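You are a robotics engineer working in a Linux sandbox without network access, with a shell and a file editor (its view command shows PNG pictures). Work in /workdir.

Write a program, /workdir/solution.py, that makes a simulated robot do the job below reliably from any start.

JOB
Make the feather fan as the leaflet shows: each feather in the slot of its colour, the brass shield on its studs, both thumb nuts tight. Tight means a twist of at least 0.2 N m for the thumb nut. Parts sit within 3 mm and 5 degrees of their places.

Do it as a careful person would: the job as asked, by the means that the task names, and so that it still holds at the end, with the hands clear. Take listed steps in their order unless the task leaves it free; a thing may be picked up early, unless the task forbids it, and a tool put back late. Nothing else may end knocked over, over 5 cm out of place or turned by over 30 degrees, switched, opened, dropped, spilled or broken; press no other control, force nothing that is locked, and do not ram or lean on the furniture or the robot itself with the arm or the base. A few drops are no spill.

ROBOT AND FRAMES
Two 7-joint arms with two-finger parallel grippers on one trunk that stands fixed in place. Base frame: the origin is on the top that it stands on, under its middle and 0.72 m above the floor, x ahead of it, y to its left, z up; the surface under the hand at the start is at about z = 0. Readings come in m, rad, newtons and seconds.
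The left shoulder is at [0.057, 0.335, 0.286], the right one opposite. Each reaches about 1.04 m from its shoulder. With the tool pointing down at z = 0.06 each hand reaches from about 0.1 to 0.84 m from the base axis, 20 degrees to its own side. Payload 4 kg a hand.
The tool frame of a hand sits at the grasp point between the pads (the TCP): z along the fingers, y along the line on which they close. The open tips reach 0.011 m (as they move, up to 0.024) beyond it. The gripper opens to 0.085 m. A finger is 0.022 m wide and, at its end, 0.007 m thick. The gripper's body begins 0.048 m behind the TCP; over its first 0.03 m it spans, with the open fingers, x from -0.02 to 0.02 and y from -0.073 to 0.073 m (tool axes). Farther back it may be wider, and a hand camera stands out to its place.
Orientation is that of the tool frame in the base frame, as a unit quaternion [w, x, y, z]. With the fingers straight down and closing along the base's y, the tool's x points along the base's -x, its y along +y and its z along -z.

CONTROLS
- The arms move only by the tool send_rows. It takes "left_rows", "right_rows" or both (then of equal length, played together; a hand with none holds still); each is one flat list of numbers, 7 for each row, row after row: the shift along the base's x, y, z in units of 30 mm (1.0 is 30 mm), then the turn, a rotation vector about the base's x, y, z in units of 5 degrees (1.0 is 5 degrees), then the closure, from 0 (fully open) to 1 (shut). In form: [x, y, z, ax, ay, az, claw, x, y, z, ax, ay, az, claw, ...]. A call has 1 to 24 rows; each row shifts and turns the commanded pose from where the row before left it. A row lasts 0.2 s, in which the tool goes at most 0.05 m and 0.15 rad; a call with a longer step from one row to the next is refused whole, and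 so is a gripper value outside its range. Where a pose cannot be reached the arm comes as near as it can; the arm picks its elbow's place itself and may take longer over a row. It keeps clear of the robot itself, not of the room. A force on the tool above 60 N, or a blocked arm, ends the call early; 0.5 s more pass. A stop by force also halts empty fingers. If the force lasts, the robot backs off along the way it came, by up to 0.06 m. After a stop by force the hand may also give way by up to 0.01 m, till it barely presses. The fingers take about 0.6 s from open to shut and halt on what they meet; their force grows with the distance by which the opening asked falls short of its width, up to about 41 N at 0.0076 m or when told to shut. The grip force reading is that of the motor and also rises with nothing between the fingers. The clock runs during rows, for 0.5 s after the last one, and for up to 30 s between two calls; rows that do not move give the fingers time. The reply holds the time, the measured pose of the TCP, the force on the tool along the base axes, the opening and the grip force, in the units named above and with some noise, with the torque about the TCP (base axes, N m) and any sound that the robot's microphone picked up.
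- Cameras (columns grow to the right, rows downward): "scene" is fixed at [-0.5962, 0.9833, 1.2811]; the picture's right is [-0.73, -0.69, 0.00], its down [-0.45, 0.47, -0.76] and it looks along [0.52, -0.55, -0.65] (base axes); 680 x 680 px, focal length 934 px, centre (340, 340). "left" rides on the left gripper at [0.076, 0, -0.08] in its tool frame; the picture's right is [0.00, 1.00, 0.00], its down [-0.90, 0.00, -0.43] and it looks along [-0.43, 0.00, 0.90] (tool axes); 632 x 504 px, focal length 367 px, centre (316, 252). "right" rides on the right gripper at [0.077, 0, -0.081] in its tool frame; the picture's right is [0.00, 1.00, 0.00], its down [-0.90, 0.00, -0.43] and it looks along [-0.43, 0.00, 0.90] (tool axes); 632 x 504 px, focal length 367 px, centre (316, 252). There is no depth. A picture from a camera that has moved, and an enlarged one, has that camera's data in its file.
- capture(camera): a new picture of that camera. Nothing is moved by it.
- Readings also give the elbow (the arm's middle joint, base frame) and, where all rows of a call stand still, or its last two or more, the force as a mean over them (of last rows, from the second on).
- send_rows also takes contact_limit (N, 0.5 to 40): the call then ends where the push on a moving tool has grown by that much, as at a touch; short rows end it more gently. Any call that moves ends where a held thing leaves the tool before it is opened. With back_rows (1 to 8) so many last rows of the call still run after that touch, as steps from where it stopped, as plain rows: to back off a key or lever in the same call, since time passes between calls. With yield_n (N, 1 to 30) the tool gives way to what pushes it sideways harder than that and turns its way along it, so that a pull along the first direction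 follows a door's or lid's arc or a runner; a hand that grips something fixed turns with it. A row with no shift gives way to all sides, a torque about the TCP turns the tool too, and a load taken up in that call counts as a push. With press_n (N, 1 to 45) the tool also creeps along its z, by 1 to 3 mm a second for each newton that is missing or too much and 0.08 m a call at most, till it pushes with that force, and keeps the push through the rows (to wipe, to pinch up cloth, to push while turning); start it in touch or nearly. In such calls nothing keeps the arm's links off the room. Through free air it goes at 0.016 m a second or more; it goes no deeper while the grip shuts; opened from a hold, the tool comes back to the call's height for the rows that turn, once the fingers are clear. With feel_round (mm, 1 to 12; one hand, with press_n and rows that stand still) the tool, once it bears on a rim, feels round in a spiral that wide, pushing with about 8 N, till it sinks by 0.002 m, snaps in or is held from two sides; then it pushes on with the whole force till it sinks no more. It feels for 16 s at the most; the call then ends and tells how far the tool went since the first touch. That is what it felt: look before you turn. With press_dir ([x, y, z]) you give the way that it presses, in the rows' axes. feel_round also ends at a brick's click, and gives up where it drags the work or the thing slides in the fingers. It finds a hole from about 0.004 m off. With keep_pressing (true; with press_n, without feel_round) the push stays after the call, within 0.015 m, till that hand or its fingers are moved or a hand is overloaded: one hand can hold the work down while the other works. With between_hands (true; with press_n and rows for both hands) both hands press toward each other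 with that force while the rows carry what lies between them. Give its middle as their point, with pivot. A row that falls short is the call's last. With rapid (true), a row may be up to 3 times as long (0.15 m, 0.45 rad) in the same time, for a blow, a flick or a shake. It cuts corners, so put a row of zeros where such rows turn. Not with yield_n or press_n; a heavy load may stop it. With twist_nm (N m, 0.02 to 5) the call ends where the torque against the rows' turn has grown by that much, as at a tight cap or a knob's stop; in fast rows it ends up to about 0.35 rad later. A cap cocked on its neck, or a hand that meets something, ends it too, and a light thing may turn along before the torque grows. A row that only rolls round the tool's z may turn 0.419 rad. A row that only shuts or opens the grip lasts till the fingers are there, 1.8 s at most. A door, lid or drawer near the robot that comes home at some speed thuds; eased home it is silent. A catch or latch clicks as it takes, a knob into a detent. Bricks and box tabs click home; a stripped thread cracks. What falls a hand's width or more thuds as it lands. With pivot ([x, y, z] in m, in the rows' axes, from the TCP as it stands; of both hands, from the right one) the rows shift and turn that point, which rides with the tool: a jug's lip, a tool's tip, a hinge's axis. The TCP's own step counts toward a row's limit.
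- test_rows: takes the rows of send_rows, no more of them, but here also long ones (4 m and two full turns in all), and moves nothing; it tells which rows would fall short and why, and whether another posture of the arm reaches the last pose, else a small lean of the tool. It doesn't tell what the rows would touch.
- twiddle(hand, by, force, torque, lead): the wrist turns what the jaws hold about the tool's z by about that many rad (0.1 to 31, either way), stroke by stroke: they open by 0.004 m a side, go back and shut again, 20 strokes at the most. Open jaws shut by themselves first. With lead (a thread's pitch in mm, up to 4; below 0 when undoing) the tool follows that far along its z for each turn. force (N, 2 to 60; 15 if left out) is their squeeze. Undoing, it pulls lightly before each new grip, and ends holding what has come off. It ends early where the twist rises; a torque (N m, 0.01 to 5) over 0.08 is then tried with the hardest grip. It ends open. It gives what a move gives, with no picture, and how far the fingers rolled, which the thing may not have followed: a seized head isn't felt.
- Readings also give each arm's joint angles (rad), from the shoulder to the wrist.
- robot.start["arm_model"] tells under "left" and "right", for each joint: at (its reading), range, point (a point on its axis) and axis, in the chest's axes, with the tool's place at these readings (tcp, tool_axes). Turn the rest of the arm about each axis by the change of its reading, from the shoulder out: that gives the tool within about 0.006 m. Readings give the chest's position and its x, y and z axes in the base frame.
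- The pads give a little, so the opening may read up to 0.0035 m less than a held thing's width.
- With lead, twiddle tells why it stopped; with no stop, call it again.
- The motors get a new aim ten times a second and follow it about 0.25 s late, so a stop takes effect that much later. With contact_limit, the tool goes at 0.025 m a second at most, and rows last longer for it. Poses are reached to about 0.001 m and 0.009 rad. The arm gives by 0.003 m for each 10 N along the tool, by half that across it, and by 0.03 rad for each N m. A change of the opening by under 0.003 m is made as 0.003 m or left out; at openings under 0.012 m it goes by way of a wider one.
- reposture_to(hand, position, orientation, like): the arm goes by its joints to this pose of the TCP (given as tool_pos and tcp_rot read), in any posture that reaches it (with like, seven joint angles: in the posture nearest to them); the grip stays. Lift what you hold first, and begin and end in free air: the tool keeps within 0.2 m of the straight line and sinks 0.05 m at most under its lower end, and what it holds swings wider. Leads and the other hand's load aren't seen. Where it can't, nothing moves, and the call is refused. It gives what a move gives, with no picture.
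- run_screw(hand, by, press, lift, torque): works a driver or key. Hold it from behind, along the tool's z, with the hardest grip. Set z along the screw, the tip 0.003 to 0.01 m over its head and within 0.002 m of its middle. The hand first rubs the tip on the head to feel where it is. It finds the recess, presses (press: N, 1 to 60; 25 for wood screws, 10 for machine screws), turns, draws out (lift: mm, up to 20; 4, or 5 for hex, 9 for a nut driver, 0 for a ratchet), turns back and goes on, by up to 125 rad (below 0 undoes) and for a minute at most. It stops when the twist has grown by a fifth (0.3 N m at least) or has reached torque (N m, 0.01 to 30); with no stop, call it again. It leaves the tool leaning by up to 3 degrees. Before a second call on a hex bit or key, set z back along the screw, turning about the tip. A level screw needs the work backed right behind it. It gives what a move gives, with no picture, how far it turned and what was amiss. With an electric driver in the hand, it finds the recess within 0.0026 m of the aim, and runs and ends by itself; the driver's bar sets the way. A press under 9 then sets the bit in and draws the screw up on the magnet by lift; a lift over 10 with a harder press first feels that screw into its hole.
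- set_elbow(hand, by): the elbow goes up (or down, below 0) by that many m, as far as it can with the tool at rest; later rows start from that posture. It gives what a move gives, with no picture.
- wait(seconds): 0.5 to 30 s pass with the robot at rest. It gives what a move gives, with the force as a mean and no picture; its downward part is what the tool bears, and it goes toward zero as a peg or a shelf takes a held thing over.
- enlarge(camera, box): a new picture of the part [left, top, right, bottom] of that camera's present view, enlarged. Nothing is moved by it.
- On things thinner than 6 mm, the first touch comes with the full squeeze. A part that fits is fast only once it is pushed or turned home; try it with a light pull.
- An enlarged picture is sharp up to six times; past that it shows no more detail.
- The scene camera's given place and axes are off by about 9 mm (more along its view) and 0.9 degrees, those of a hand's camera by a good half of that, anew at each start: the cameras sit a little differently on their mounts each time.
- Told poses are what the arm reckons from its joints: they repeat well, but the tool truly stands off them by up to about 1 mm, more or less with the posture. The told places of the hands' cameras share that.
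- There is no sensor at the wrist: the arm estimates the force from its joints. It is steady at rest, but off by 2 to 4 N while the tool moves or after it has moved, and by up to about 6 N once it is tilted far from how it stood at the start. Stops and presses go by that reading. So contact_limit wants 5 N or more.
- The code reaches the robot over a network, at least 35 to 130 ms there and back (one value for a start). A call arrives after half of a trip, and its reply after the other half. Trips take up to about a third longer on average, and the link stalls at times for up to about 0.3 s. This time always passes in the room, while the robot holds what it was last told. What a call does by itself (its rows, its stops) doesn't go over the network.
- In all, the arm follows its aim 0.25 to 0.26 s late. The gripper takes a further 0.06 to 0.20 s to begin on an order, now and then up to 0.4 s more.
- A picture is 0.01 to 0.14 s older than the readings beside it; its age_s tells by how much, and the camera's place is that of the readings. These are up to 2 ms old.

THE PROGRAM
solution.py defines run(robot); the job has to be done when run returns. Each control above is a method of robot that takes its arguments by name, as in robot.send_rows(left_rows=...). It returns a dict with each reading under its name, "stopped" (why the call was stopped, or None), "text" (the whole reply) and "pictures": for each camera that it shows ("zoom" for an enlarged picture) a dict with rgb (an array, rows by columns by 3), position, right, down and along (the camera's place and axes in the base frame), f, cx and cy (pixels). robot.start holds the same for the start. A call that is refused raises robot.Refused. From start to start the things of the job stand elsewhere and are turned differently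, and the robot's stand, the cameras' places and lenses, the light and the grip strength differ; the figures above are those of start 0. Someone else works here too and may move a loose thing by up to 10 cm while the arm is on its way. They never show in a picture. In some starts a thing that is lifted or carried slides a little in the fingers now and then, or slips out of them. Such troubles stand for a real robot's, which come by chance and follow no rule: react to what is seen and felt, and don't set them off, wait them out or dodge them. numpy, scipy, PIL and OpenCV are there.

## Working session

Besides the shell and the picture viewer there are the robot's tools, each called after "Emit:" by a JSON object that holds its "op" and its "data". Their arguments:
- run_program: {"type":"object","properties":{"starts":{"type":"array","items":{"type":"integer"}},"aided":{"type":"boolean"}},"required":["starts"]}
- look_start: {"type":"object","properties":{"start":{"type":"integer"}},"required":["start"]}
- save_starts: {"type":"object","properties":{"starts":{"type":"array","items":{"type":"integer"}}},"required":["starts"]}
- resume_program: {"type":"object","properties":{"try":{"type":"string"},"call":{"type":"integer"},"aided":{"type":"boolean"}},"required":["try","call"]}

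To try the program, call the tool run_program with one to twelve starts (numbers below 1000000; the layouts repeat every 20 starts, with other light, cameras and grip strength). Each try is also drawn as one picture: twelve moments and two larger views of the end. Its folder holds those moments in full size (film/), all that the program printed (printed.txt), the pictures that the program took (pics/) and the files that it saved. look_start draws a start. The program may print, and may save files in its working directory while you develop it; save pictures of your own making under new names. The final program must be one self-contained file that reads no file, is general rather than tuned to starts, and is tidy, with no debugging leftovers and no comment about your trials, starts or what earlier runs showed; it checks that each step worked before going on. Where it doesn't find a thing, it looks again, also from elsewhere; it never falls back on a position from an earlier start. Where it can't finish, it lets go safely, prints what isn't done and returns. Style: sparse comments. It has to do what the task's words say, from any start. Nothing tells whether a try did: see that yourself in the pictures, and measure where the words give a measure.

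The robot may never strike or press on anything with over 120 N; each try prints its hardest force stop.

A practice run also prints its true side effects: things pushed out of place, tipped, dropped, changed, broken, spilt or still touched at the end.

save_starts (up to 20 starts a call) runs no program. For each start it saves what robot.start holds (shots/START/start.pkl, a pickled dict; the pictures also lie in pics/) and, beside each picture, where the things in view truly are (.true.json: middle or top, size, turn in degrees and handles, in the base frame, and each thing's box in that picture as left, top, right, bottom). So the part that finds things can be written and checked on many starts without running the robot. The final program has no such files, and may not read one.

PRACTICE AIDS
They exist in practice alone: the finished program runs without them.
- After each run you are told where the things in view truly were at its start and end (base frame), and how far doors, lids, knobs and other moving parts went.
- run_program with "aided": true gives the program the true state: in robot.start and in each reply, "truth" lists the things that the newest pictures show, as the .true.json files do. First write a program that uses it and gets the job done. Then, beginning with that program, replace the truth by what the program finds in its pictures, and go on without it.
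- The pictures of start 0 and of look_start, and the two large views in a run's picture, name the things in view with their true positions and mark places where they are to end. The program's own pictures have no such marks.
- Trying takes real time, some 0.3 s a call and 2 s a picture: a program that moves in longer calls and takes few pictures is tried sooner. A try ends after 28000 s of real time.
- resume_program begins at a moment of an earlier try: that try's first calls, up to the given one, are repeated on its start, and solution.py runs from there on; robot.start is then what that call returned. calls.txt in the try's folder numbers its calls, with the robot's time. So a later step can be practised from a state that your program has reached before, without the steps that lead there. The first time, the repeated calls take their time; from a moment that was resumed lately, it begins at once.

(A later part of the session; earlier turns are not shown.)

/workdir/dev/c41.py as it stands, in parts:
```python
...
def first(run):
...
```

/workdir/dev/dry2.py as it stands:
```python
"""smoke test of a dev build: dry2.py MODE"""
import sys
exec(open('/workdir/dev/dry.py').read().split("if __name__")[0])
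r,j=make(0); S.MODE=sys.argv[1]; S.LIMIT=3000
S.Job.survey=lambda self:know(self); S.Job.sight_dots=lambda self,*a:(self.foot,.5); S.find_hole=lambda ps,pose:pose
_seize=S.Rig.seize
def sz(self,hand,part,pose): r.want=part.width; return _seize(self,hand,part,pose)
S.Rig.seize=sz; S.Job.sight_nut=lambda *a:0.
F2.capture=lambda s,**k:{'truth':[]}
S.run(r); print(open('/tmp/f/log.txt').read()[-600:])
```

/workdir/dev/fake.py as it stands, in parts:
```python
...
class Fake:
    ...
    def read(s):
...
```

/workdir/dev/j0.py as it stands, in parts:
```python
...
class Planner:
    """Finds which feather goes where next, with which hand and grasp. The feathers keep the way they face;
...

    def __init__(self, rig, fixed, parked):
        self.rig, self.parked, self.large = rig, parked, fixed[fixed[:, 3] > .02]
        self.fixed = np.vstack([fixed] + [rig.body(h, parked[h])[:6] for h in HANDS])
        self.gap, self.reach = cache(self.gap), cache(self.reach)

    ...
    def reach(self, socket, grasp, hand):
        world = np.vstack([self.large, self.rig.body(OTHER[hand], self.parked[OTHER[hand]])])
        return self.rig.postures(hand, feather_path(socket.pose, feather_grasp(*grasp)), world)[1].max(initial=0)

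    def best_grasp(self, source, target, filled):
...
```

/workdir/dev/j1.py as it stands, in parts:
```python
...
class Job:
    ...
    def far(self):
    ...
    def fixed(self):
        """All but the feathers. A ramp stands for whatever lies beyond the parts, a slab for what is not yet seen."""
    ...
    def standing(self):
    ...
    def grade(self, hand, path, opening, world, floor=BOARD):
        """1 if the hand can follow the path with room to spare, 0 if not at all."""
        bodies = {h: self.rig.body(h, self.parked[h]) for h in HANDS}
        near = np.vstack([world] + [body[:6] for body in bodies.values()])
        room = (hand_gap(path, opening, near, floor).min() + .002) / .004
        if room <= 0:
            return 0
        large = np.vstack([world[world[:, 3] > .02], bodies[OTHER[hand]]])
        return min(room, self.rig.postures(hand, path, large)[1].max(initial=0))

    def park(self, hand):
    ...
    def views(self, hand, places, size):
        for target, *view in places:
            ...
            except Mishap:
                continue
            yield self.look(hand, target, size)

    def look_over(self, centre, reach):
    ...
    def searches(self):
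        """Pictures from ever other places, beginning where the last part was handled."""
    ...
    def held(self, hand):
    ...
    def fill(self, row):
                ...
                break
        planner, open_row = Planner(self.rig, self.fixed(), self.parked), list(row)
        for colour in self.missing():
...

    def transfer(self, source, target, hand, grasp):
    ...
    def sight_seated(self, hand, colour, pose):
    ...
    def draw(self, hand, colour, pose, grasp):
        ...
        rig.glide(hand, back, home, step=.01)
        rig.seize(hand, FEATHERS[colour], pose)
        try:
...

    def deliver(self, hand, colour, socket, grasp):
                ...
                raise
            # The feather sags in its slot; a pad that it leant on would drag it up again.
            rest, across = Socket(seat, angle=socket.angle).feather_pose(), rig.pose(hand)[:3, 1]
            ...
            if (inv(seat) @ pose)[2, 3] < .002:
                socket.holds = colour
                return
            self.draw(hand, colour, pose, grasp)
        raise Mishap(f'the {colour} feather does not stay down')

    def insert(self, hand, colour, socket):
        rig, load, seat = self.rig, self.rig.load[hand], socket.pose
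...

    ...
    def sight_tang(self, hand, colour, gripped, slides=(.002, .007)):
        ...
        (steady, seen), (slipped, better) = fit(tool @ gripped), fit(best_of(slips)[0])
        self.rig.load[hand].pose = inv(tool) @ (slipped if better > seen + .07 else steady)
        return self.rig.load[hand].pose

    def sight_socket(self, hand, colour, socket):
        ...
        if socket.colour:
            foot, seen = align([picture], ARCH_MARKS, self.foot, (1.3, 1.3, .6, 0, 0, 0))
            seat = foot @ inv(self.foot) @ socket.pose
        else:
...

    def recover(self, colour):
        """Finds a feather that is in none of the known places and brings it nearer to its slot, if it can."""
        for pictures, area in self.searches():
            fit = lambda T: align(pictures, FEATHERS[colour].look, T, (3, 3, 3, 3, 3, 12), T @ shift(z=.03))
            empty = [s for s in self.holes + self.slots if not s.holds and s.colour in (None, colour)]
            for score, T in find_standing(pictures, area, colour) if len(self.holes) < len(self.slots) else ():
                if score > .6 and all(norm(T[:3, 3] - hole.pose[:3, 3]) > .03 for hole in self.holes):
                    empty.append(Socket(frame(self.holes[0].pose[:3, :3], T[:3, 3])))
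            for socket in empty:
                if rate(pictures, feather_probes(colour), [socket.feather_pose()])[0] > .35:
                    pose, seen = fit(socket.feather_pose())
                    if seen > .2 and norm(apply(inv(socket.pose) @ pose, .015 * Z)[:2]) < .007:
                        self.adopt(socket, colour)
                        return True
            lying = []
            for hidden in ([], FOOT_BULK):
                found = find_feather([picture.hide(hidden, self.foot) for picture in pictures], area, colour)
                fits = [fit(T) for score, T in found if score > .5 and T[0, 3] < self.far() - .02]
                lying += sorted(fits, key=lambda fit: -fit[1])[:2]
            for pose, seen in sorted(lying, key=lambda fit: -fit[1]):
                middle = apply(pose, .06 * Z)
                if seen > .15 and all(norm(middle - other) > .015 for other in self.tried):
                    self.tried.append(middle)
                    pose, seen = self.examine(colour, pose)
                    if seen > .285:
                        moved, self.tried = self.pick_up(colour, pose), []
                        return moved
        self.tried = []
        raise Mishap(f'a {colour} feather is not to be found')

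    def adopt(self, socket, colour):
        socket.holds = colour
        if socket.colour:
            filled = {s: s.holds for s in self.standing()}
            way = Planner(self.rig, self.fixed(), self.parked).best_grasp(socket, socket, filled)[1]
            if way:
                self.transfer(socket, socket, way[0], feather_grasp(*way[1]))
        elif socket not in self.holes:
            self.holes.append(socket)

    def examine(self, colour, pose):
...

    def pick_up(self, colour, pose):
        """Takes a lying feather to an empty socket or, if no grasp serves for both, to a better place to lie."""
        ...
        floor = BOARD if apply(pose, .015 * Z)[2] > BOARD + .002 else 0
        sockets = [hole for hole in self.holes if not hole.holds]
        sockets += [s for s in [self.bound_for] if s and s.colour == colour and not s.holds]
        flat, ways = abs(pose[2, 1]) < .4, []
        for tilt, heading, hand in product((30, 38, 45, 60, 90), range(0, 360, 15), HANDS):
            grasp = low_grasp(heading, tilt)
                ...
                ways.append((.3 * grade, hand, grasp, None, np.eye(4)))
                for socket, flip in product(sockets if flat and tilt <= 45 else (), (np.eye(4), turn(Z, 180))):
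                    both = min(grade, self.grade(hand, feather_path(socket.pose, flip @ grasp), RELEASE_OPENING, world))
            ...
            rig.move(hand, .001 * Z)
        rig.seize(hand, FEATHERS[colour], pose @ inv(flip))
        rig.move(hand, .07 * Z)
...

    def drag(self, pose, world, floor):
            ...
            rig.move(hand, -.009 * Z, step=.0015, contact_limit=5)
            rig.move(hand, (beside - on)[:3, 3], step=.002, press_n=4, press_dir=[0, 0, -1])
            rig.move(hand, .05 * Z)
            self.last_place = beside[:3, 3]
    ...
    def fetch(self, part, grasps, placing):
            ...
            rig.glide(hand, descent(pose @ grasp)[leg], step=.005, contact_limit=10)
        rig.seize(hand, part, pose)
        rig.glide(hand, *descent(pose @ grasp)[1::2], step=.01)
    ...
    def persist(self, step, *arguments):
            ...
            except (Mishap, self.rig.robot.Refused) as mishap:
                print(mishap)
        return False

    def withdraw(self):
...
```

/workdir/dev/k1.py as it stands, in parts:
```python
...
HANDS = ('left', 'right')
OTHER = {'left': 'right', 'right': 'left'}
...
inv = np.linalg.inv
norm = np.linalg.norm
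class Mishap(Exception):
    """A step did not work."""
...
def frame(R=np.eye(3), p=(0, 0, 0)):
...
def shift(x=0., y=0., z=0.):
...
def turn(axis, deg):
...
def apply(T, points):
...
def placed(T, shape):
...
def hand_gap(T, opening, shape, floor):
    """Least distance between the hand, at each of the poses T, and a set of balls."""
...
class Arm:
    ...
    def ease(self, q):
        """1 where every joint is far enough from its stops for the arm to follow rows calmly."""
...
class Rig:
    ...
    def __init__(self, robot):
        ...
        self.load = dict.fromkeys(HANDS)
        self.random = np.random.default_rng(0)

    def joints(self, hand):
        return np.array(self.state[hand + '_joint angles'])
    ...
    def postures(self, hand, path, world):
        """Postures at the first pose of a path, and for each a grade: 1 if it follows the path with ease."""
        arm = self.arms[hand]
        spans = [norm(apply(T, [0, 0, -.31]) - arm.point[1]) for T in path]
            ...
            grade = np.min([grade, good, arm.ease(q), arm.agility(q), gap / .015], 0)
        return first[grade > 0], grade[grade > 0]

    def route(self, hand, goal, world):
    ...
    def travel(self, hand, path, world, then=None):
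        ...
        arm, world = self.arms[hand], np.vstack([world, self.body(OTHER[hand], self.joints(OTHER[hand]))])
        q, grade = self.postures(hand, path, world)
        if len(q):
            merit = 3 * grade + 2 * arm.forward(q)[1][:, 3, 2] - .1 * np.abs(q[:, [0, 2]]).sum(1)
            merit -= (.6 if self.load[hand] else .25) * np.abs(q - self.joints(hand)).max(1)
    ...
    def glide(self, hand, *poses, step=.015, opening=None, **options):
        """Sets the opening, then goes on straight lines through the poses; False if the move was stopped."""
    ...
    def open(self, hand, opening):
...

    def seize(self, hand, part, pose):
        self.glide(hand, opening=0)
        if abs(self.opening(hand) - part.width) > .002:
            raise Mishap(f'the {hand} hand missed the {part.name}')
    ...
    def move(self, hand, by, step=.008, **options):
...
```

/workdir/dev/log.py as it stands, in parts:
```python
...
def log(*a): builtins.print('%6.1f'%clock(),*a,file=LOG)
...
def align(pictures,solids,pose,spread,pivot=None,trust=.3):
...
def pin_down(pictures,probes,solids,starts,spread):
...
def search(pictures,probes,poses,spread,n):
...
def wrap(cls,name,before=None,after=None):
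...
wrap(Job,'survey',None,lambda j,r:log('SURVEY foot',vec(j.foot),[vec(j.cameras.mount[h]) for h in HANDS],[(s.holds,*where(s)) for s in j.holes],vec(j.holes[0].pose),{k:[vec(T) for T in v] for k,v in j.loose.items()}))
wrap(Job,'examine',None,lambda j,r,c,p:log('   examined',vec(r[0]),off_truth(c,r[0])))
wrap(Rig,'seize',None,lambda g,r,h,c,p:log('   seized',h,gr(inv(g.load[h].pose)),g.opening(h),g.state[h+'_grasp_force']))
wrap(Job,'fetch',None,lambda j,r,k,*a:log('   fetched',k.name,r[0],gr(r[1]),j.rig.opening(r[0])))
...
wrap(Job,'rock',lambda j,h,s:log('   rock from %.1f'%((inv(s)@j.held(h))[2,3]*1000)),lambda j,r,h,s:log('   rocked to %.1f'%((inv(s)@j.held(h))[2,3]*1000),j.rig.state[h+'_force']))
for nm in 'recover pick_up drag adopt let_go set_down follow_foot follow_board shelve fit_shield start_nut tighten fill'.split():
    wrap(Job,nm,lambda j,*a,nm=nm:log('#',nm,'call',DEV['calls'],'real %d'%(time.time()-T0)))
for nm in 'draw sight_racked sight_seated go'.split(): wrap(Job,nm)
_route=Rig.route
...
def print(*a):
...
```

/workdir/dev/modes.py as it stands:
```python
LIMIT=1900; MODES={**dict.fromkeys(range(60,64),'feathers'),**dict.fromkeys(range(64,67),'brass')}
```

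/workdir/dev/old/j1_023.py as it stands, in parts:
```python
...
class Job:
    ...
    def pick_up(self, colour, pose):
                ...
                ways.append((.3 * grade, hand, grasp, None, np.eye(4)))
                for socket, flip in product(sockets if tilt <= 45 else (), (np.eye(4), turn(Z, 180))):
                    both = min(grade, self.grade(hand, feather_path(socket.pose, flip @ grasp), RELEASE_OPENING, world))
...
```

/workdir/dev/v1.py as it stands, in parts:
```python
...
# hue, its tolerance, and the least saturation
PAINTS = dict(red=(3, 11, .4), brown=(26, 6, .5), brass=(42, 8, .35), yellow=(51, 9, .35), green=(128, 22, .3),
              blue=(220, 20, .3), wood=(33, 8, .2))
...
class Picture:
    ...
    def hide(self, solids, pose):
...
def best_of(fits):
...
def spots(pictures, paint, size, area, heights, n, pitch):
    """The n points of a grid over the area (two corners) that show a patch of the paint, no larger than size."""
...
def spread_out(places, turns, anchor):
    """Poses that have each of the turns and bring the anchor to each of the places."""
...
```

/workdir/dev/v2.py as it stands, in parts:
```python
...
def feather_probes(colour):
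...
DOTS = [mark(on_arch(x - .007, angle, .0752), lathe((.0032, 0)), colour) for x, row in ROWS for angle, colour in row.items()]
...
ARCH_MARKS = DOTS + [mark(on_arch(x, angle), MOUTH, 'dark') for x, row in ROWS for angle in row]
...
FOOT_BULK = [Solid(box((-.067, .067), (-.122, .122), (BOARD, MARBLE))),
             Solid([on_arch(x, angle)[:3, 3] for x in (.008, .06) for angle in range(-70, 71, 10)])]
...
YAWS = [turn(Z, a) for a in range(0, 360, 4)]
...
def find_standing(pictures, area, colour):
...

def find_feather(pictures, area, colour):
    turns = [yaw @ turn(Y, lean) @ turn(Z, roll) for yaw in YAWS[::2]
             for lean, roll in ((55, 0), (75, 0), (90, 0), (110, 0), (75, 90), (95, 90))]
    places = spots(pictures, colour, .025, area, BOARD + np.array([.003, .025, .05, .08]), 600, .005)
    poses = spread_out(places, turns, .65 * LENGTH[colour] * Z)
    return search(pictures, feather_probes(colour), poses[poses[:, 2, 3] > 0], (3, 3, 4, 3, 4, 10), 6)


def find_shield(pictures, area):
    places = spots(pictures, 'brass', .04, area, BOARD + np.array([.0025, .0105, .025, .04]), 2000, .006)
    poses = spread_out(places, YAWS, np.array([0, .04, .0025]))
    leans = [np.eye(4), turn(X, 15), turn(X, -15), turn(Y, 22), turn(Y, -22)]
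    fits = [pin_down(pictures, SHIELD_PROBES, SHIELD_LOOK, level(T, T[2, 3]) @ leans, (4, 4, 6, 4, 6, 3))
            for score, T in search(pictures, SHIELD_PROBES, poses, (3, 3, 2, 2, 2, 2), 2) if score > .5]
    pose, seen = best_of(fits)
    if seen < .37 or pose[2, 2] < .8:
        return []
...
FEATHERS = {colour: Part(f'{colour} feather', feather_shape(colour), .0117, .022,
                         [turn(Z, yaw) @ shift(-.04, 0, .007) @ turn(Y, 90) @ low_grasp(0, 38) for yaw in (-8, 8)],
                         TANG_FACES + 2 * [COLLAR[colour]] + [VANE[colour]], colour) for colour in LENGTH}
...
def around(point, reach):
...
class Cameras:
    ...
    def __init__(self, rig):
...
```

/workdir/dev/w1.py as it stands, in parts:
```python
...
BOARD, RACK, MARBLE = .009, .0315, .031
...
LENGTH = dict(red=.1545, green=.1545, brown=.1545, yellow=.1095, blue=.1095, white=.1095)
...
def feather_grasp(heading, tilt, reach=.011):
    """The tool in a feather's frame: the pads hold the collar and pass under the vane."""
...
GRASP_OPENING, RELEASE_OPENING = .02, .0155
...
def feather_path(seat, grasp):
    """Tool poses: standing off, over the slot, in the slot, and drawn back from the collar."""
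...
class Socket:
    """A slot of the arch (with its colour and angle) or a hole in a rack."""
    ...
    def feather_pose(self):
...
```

```bash
cd /workdir/dev; for f in k1 w1 v1 v2 j0 j1; do cp $f.py old/${f}_024.py; done
python - <<'E'
import re
def sub(f,a,b,n=1):
    s=open(f).read(); assert s.count(a)>=1,(f,a); assert n==0 or s.count(a)==n,(f,a,s.count(a)); open(f,'w').write(s.replace(a,b))
# k1
sub('k1.py',"""        self.random = np.random.default_rng(0)

    def joints""","""        self.aim, self.setbacks = None, []
        self.random = np.random.default_rng(0)

    def joints""")
sub('k1.py','''        """Postures at the first pose of a path, and for each a grade: 1 if it follows the path with ease."""''',
'''        """Postures at the first pose of a path, and for each a grade: 1 if it follows the path with ease.
        A path that has gone wrong more than once grades lower, so that another one gets its turn."""''')
sub('k1.py',"""        return first[grade > 0], grade[grade > 0]
""","""        failures = sum(h == hand and norm((T - path[0]) * [1, 1, 1, 8]) < .16 for h, T in self.setbacks)
        return first[grade > 0], grade[grade > 0] * .6 ** max(0, failures - 1)
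""")
sub('k1.py',"""        q, grade = self.postures(hand, path, world)
        if len(q):
""","""        self.aim = hand, path[0]
        q, grade = self.postures(hand, path, world)
        if len(q):
""")
sub('k1.py',"""    def seize(self, hand, part, pose):
        self.glide(hand, opening=0)
""","""    def seize(self, hand, part, pose, grasp):
        if norm((pose @ grasp - self.pose(hand))[:3, 3]) > .005:
            raise Mishap(f'the {hand} hand does not get to the {part.name}')
        self.glide(hand, opening=0)
""")
# j0
sub('j0.py',"""    def __init__(self, rig, fixed, parked):
        self.rig, self.parked, self.large = rig, parked, fixed[fixed[:, 3] > .02]
""","""    def __init__(self, rig, fixed, feathers, parked):
        self.rig, self.parked, self.world = rig, parked, np.vstack([fixed] + feathers)
""")
sub('j0.py',"np.vstack([self.large, self.rig.body","np.vstack([self.world, self.rig.body")
# v1, v2
sub('v1.py',"brown=(26, 6, .5)","brown=(26, 6, .43)")
s=open('v2.py').read(); a=s.index('def find_feather'); b=s.index('def find_shield')
s=s[:a]+'''def find_feather(pictures, area, colour):
    turns = [yaw @ turn(Y, lean) @ turn(Z, roll) for yaw in YAWS[::2]
             for lean, roll in ((30, 45), (55, 0), (75, 0), (90, 0), (110, 0), (55, 90), (75, 90), (95, 90))]
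    places = spots(pictures, colour, .025, area, BOARD + np.array([.003, .025, .05, .08, .11]), 600, .005)
    poses = spread_out(places, turns, .65 * LENGTH[colour] * Z)
    return search(pictures, feather_probes(colour), poses[poses[:, 2, 3] > 0], (3, 3, 4, 3, 4, 10), 6)


def find_in_sockets(pictures, sockets, colour):
    """A feather that stands in one of the sockets, if only by the tip of its tang."""
    poses = [socket.pose @ turn(X, a) @ turn(Y, b) @ shift(z=up)
             for socket, a, b, up in product(sockets, (-14, 0, 14), (-14, 0, 14), (0, .012))]
    return search(pictures, feather_probes(colour), np.array(poses), (1, 1, 2, 2, 2, 3), 1)


'''+s[b:]
open('v2.py','w').write(s)
# j1
sub('j1.py',"""        large = np.vstack([world[world[:, 3] > .02], bodies[OTHER[hand]]])
        return min(room, self.rig.postures(hand, path, large)[1].max(initial=0))
""","""        return min(room, self.rig.postures(hand, path, np.vstack([world, bodies[OTHER[hand]]]))[1].max(initial=0))

    def planner(self, row):
        feathers = [placed(s.feather_pose(), FEATHERS[s.holds or s.colour].shape) for s in self.standing() + row]
        return Planner(self.rig, self.fixed(), feathers, self.parked)
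""")
sub('j1.py',"""                continue
            yield self.look""","""                continue
            self.rig.open(hand, .085)
            yield self.look""")
sub('j1.py',"planner, open_row = Planner(self.rig, self.fixed(), self.parked), list(row)","planner, open_row = self.planner(row), list(row)")
sub('j1.py',"rig.seize(hand, FEATHERS[colour], pose)","rig.seize(hand, FEATHERS[colour], pose, grasp)")
sub('j1.py',"rig.seize(hand, FEATHERS[colour], pose @ inv(flip))","rig.seize(hand, FEATHERS[colour], pose @ inv(flip), flip @ grasp)")
sub('j1.py',"rig.seize(hand, part, pose)","rig.seize(hand, part, pose, grasp)")
sub('j1.py',"better > seen + .07","better > seen + .13")
sub('j1.py',"""            foot, seen = align([picture], ARCH_MARKS, self.foot, (1.3, 1.3, .6, 0, 0, 0))
""","""            starts = self.foot, align([picture], DOTS, self.foot, (3, 3, 1, 0, 0, 0))[0]
            foot, seen = best_of(align([picture], ARCH_MARKS, T, (1, 1, .6, 0, 0, 0)) for T in starts)
""")
s=open('j1.py').read(); a=s.index("            # The feather sags in its slot"); b=s.index("                socket.holds = colour\n                return\n")
s=s[:a]+'''            rest = Socket(seat, angle=socket.angle).feather_pose()
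            self.release(hand, rest, feather_path(seat, grasp)[0])
            pose = self.sight_seated(hand, colour, rest)
            if (inv(seat) @ pose)[2, 3] < (.001 if socket.colour else .002):
'''+s[b:]
a=s.index("    def insert(self")
s=s[:a]+'''    def release(self, hand, rest, off):
        """Opens as far as the neighbours allow. The feather sags to its rest; a pad that it leant on would drag it up."""
        tool, world = self.rig.pose(hand), self.world()
        sag = np.clip(apply(rest - self.held(hand), .019 * Z) @ tool[:3, 1], -.002, .002)
        way_out = lambda aside: [tool @ shift(y=aside), tool @ shift(y=aside, z=-.028)]

        def room(opening, aside):
            own = opening / 2 - .006 - max(abs(aside - .4 * sag), abs(aside - 1.2 * sag))
            return min(own, hand_gap(way_out(aside), opening, world, BOARD).min() + .002)

        opening, aside = max(product(np.linspace(RELEASE_OPENING, GRASP_OPENING, 4), np.linspace(-.002, .002, 9)),
                             key=lambda way: room(*way))
        self.rig.open(hand, opening)
        self.rig.glide(hand, *way_out(aside), off, step=.008)

'''+s[a:]
a=s.index("    def recover(self"); b=s.index("    def pick_up(self")
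s=s[:a]+'''    def recover(self, colour):
        """Finds a feather that is in none of the known places and brings it nearer to its slot, if it can."""
        for pictures, area in self.searches():
            fit = lambda T: align(pictures, FEATHERS[colour].look, T, (3, 3, 3, 3, 3, 12), T @ shift(z=.03))
            empty = [s for s in self.holes + self.slots if not s.holds]
            for score, T in find_standing(pictures, area, colour) if len(self.holes) < len(self.slots) else ():
                if score > .6 and all(norm(T[:3, 3] - hole.pose[:3, 3]) > .03 for hole in self.holes):
                    empty.append(Socket(frame(self.holes[0].pose[:3, :3], T[:3, 3])))
            leads = [fit(T) for score, T in find_in_sockets(pictures, empty, colour) if score > .4]
            for hidden in ([], FOOT_BULK):
                found = find_feather([picture.hide(hidden, self.foot) for picture in pictures], area, colour)
                fits = [fit(T) for score, T in found if score > .5 and T[0, 3] < self.far() - .02]
                leads += sorted(fits, key=lambda fit: -fit[1])[:2]
            for pose, seen in sorted(leads, key=lambda fit: -fit[1]):
                middle = apply(pose, .05 * Z)
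                if seen > .15 and all(norm(middle - other) > .03 for other in self.tried):
                    self.tried.append(middle)
                    pose, seen = self.examine(colour, pose, empty)
                    if seen > .3:
                        moved = self.adopt(colour, pose, empty) or self.redraw(colour, pose) or self.pick_up(colour, pose)
                        self.tried = []
                        return moved
        self.tried = []
        raise Mishap(f'a {colour} feather is not to be found')

    def close_views(self, point, size):
        places = [(point, *view, .32) for view in ((0, -22), (-60, 5), (60, 5), (0, 10), (-120, 0), (120, 0))]
        return list(islice(self.views(HANDS[int(point[1] < 0)], places, size), 3))

    def examine(self, colour, pose, sockets):
        middle = apply(pose, .05 * Z)
        pictures = self.close_views(middle, .3)
        if len(pictures) < 2:
            return pose, 0
        found = find_feather(pictures, around(middle, .1), colour)[:4] + find_in_sockets(pictures, sockets, colour)
        starts = [T @ turn(Z, roll) for T in [pose] + [T for _, T in found] for roll in range(0, 180, 30)]
        pose, seen = pin_down(pictures, feather_probes(colour), FEATHERS[colour].look, starts, (3, 3, 3, 3, 3, 6))
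        return pose @ turn(Z, 180 * (pose[0, 0] < 0)), seen

    def adopt(self, colour, pose, sockets):
        """Takes note of a feather that stands well in a socket where it may be."""
        for socket in sockets:
            off = inv(socket.feather_pose()) @ pose
            if socket.colour in (None, colour) and off.diagonal().min() > .97 and norm(off[:3, 3]) < .006:
                if off[2, 3] < (.0007 if socket.colour else .003):
                    socket.holds = colour
                    self.holes += [socket] * (socket not in self.holes + self.slots)
                    return True
        return False

    def open_sockets(self, colour):
        sockets = self.holes + [s for s in [self.bound_for] if s and s.colour == colour]
        return [socket for socket in sockets if not socket.holds]

    def redraw(self, colour, pose):
        """Takes a feather that stands askew like one that stands in a socket."""
        if pose[2, 2] < .5:
            return False
        stray = Socket(pose, colour, holds=colour)
        planner, filled = self.planner([stray]), {s: s.holds for s in self.standing() + [stray]}
        ways = [(*planner.best_grasp(stray, target, filled), target) for target in self.open_sockets(colour)]
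        _, way, target = min(ways, key=lambda way: way[0] - bool(way[2].colour), default=(0, None, None))
        if way:
            self.slots.append(stray)
            try:
                self.transfer(stray, target, way[0], feather_grasp(*way[1]))
            finally:
                self.slots.pop()
        return bool(way)

'''+s[b:]
s=s.replace("""        sockets = [hole for hole in self.holes if not hole.holds]
        sockets += [s for s in [self.bound_for] if s and s.colour == colour and not s.holds]
        flat, ways = abs(pose[2, 1]) < .4, []
""","""        sockets, ways = self.open_sockets(colour) if abs(pose[2, 1]) < .4 else [], []
""").replace("product(sockets if flat and tilt <= 45 else (),","product(sockets if tilt <= 45 else (),")
s=s.replace("""            rig.move(hand, (beside - on)[:3, 3], step=.002, press_n=4, press_dir=[0, 0, -1])
""","""            rig.move(hand, -.003 * Z)
            rig.move(hand, (beside - on)[:3, 3], step=.003)
""")
s=s.replace("""                print(mishap)
""","""                print(mishap)
                self.rig.setbacks += [self.rig.aim] * bool(self.rig.aim)
""")
open('j1.py','w').write(s)
sub('log.py',"lambda j,r,c,p:log('   examined'","lambda j,r,c,p,s:log('   examined'")
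sub('log.py',"lambda g,r,h,c,p:log('   seized'","lambda g,r,h,c,p,G:log('   seized'")
sub('log.py',"'recover pick_up drag adopt let_go","'recover pick_up drag redraw let_go")
sub('log.py',"for nm in 'draw sight_racked","wrap(Job,'adopt',None,lambda j,r,*a:log('   adopt',r))\nwrap(Job,'release',None,lambda j,r,h,*a:log('   released',j.rig.asked[h]))\nfor nm in 'draw sight_racked")
sub('dry2.py',"def sz(self,hand,part,pose): r.want=part.width; return _seize(self,hand,part,pose)","def sz(self,hand,part,*a): r.want=part.width; return _seize(self,hand,part,*a)")
E
./build.sh log.py start.py modes.py e24.py; time python dry2.py natural | tail -3; grep -E "##|released|MISHAP" /tmp/f/log.txt | cut -c1-110
```

```text
1807 /workdir/solution.py
1105.6 END []
1105.6 real 89

   0.0 ## red [300.0, 389.0] -> -40 left (-75, 35) call 0 real 17
  44.9    released 0.02
  44.9 ## green [380.0, 419.0] -> -24 left (-165, 30) call 16 real 21
  73.3    released 0.02
  73.3 ## red [300.0, 327.0] -> [380.0, 419.0] left (-75, 42) call 30 real 21
  99.4    released 0.02
  99.4 ## red [380.0, 419.0] -> 40 left (165, 30) call 43 real 27
 124.5    released 0.02
 124.5 ## green [380.0, 357.0] -> 24 left (165, 30) call 59 real 28
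 146.3    released 0.02
 146.3 ## brown [380.0, 295.0] -> 8 left (165, 30) call 73 real 29
 166.2    released 0.02
 166.2 ## brown [300.0, 265.0] -> -8 right (15, 35) call 85 real 29
 199.1    released 0.017
 199.1 ## yellow [380.0, -265.0] -> [380.0, 419.0] left (-105, 42) call 102 real 56
 233.3    released 0.02
 233.3 ## yellow [380.0, 419.0] -> 32 right (45, 35) call 120 real 58
 267.2    released 0.02
 267.2 ## blue [300.0, -235.0] -> [380.0, 357.0] left (-165, 30) call 137 real 63
 306.1    released 0.02
 306.1 ## blue [380.0, 357.0] -> 16 right (15, 25) call 154 real 66
 338.1    released 0.02
 338.1 ## yellow [300.0, -297.0] -> -32 left (-45, 35) call 170 real 68
 373.9    released 0.02
 373.9 ## white [380.0, -327.0] -> [380.0, -265.0] right (165, 30) call 185 real 69
 402.7    released 0.02
 402.7 ## white [380.0, -265.0] -> 0 left (15, 25) call 199 real 69
 435.0    released 0.02
 435.0 ## blue [300.0, -359.0] -> [300.0, 265.0] left (-105, 42) call 215 real 72
 467.0    released 0.02
 467.0 ## blue [300.0, 265.0] -> -16 right (15, 35) call 229 real 77
 499.1    released 0.017
real	1m30.597s
user	1m27.036s
sys	0m0.652s
```

```bash
cd /workdir/dev; ls -la *.py | head -80; wc -l k1.py w1.py v1.py v2.py j0.py j1.py; cat modes.py; cat build.sh
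```

```text
-rw-r--r-- 1 agent agent  1071 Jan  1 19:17 att.py
-rw-r--r-- 1 agent agent  2481 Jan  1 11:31 ba.py
-rw-r--r-- 1 agent agent  3113 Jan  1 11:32 base.py
-rw-r--r-- 1 agent agent  6080 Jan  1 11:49 base2.py
-rw-r--r-- 1 agent agent  1168 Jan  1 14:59 c1.py
-rw-r--r-- 1 agent agent   919 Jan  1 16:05 c10.py
-rw-r--r-- 1 agent agent   970 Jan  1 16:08 c11.py
-rw-r--r-- 1 agent agent  1007 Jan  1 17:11 c12.py
-rw-r--r-- 1 agent agent   594 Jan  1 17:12 c13.py
-rw-r--r-- 1 agent agent    96 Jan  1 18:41 c14.py
-rw-r--r-- 1 agent agent   992 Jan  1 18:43 c15.py
-rw-r--r-- 1 agent agent   420 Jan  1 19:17 c16.py
-rw-r--r-- 1 agent agent   149 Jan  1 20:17 c17.py
-rw-r--r-- 1 agent agent  1697 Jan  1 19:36 c18.py
-rw-r--r-- 1 agent agent   813 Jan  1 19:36 c19.py
-rw-r--r-- 1 agent agent  1647 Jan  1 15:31 c2.py
-rw-r--r-- 1 agent agent  1930 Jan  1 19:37 c20.py
-rw-r--r-- 1 agent agent  1290 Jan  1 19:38 c21.py
-rw-r--r-- 1 agent agent   905 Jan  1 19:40 c22.py
-rw-r--r-- 1 agent agent   731 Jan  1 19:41 c23.py
-rw-r--r-- 1 agent agent   499 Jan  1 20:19 c24.py
-rw-r--r-- 1 agent agent   532 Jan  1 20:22 c25.py
-rw-r--r-- 1 agent agent   450 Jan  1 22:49 c26.py
-rw-r--r-- 1 agent agent  1403 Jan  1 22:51 c27.py
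-rw-r--r-- 1 agent agent   644 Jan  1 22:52 c28.py
-rw-r--r-- 1 agent agent   970 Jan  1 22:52 c29.py
-rw-r--r-- 1 agent agent  1016 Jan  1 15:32 c3.py
-rw-r--r-- 1 agent agent   383 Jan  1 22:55 c30.py
-rw-r--r-- 1 agent agent  1015 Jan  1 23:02 c31.py
-rw-r--r-- 1 agent agent  1155 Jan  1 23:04 c32.py
-rw-r--r-- 1 agent agent   132 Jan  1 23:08 c32b.py
-rw-r--r-- 1 agent agent   137 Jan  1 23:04 c33.py
-rw-r--r-- 1 agent agent  1304 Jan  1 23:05 c34.py
-rw-r--r-- 1 agent agent   990 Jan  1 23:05 c35.py
-rw-r--r-- 1 agent agent   807 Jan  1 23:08 c36.py
-rw-r--r-- 1 agent agent  3537 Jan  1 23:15 c37.py
-rw-r--r-- 1 agent agent  1511 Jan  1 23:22 c38.py
-rw-r--r-- 1 agent agent   845 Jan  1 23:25 c39.py
-rw-r--r-- 1 agent agent  1489 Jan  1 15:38 c4.py
-rw-r--r-- 1 agent agent   909 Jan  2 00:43 c40.py
-rw-r--r-- 1 agent agent   300 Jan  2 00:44 c41.py
-rw-r--r-- 1 agent agent   724 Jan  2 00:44 c42.py
-rw-r--r-- 1 agent agent   508 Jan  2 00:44 c43.py
-rw-r--r-- 1 agent agent  1172 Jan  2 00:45 c44.py
-rw-r--r-- 1 agent agent  1487 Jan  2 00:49 c45.py
-rw-r--r-- 1 agent agent  1059 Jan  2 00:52 c46.py
-rw-r--r-- 1 agent agent  1027 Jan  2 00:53 c47.py
-rw-r--r-- 1 agent agent   683 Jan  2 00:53 c48.py
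-rw-r--r-- 1 agent agent  1427 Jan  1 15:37 c5.py
-rw-r--r-- 1 agent agent  1811 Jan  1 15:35 c6.py
-rw-r--r-- 1 agent agent  1142 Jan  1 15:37 c7.py
-rw-r--r-- 1 agent agent  1052 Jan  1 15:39 c8.py
-rw-r--r-- 1 agent agent  1716 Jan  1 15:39 c9.py
-rw-r--r-- 1 agent agent  1296 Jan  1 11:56 ctl.py
-rw-r--r-- 1 agent agent  3384 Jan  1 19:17 d0.py
-rw-r--r-- 1 agent agent  1849 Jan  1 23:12 dry.py
-rw-r--r-- 1 agent agent   519 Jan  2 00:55 dry2.py
-rw-r--r-- 1 agent agent  1323 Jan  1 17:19 e19.py
-rw-r--r-- 1 agent agent  1115 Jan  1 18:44 e20.py
-rw-r--r-- 1 agent agent  1636 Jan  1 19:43 e21.py
-rw-r--r-- 1 agent agent  2343 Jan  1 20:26 e22.py
-rw-r--r-- 1 agent agent  2662 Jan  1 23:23 e24.py
-rw-r--r-- 1 agent agent  2007 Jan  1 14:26 fake.py
-rw-r--r-- 1 agent agent  4399 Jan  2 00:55 j0.py
-rw-r--r-- 1 agent agent 37350 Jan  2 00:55 j1.py
-rw-r--r-- 1 agent agent 16475 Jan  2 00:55 k1.py
-rw-r--r-- 1 agent agent  1970 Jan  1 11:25 kin.py
-rw-r--r-- 1 agent agent   408 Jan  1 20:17 lg.py
-rw-r--r-- 1 agent agent  7322 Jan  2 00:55 log.py
-rw-r--r-- 1 agent agent   509 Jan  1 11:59 m2.py
-rw-r--r-- 1 agent agent  1017 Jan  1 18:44 meas.py
-rw-r--r-- 1 agent agent    99 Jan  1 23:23 modes.py
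-rw-r--r-- 1 agent agent   478 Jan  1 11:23 mont.py
-rw-r--r-- 1 agent agent   577 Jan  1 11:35 r2.py
-rw-r--r-- 1 agent agent   515 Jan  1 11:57 r3.py
-rw-r--r-- 1 agent agent  1176 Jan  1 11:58 r4.py
-rw-r--r-- 1 agent agent  2208 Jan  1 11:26 reach.py
-rw-r--r-- 1 agent agent  2168 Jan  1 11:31 rect.py
-rw-r--r-- 1 agent agent  3465 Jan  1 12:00 s1.py
-rw-r--r-- 1 agent agent  1481 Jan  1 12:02 s2.py
  372 k1.py
   89 w1.py
  248 v1.py
  164 v2.py
   83 j0.py
  692 j1.py
 1648 total
LIMIT=1900; MODES={**dict.fromkeys(range(60,64),'feathers'),**dict.fromkeys(range(64,67),'brass')}
#!/bin/sh
# build.sh [extra dev files]: without arguments gives the final program
cd /workdir/dev; cat k1.py w1.py v1.py v2.py j0.py j1.py "$@" > /workdir/solution.py; python -m pyflakes /workdir/solution.py 2>/dev/null; python -c "import ast;ast.parse(open('/workdir/solution.py').read())"; wc -l /workdir/solution.py
```

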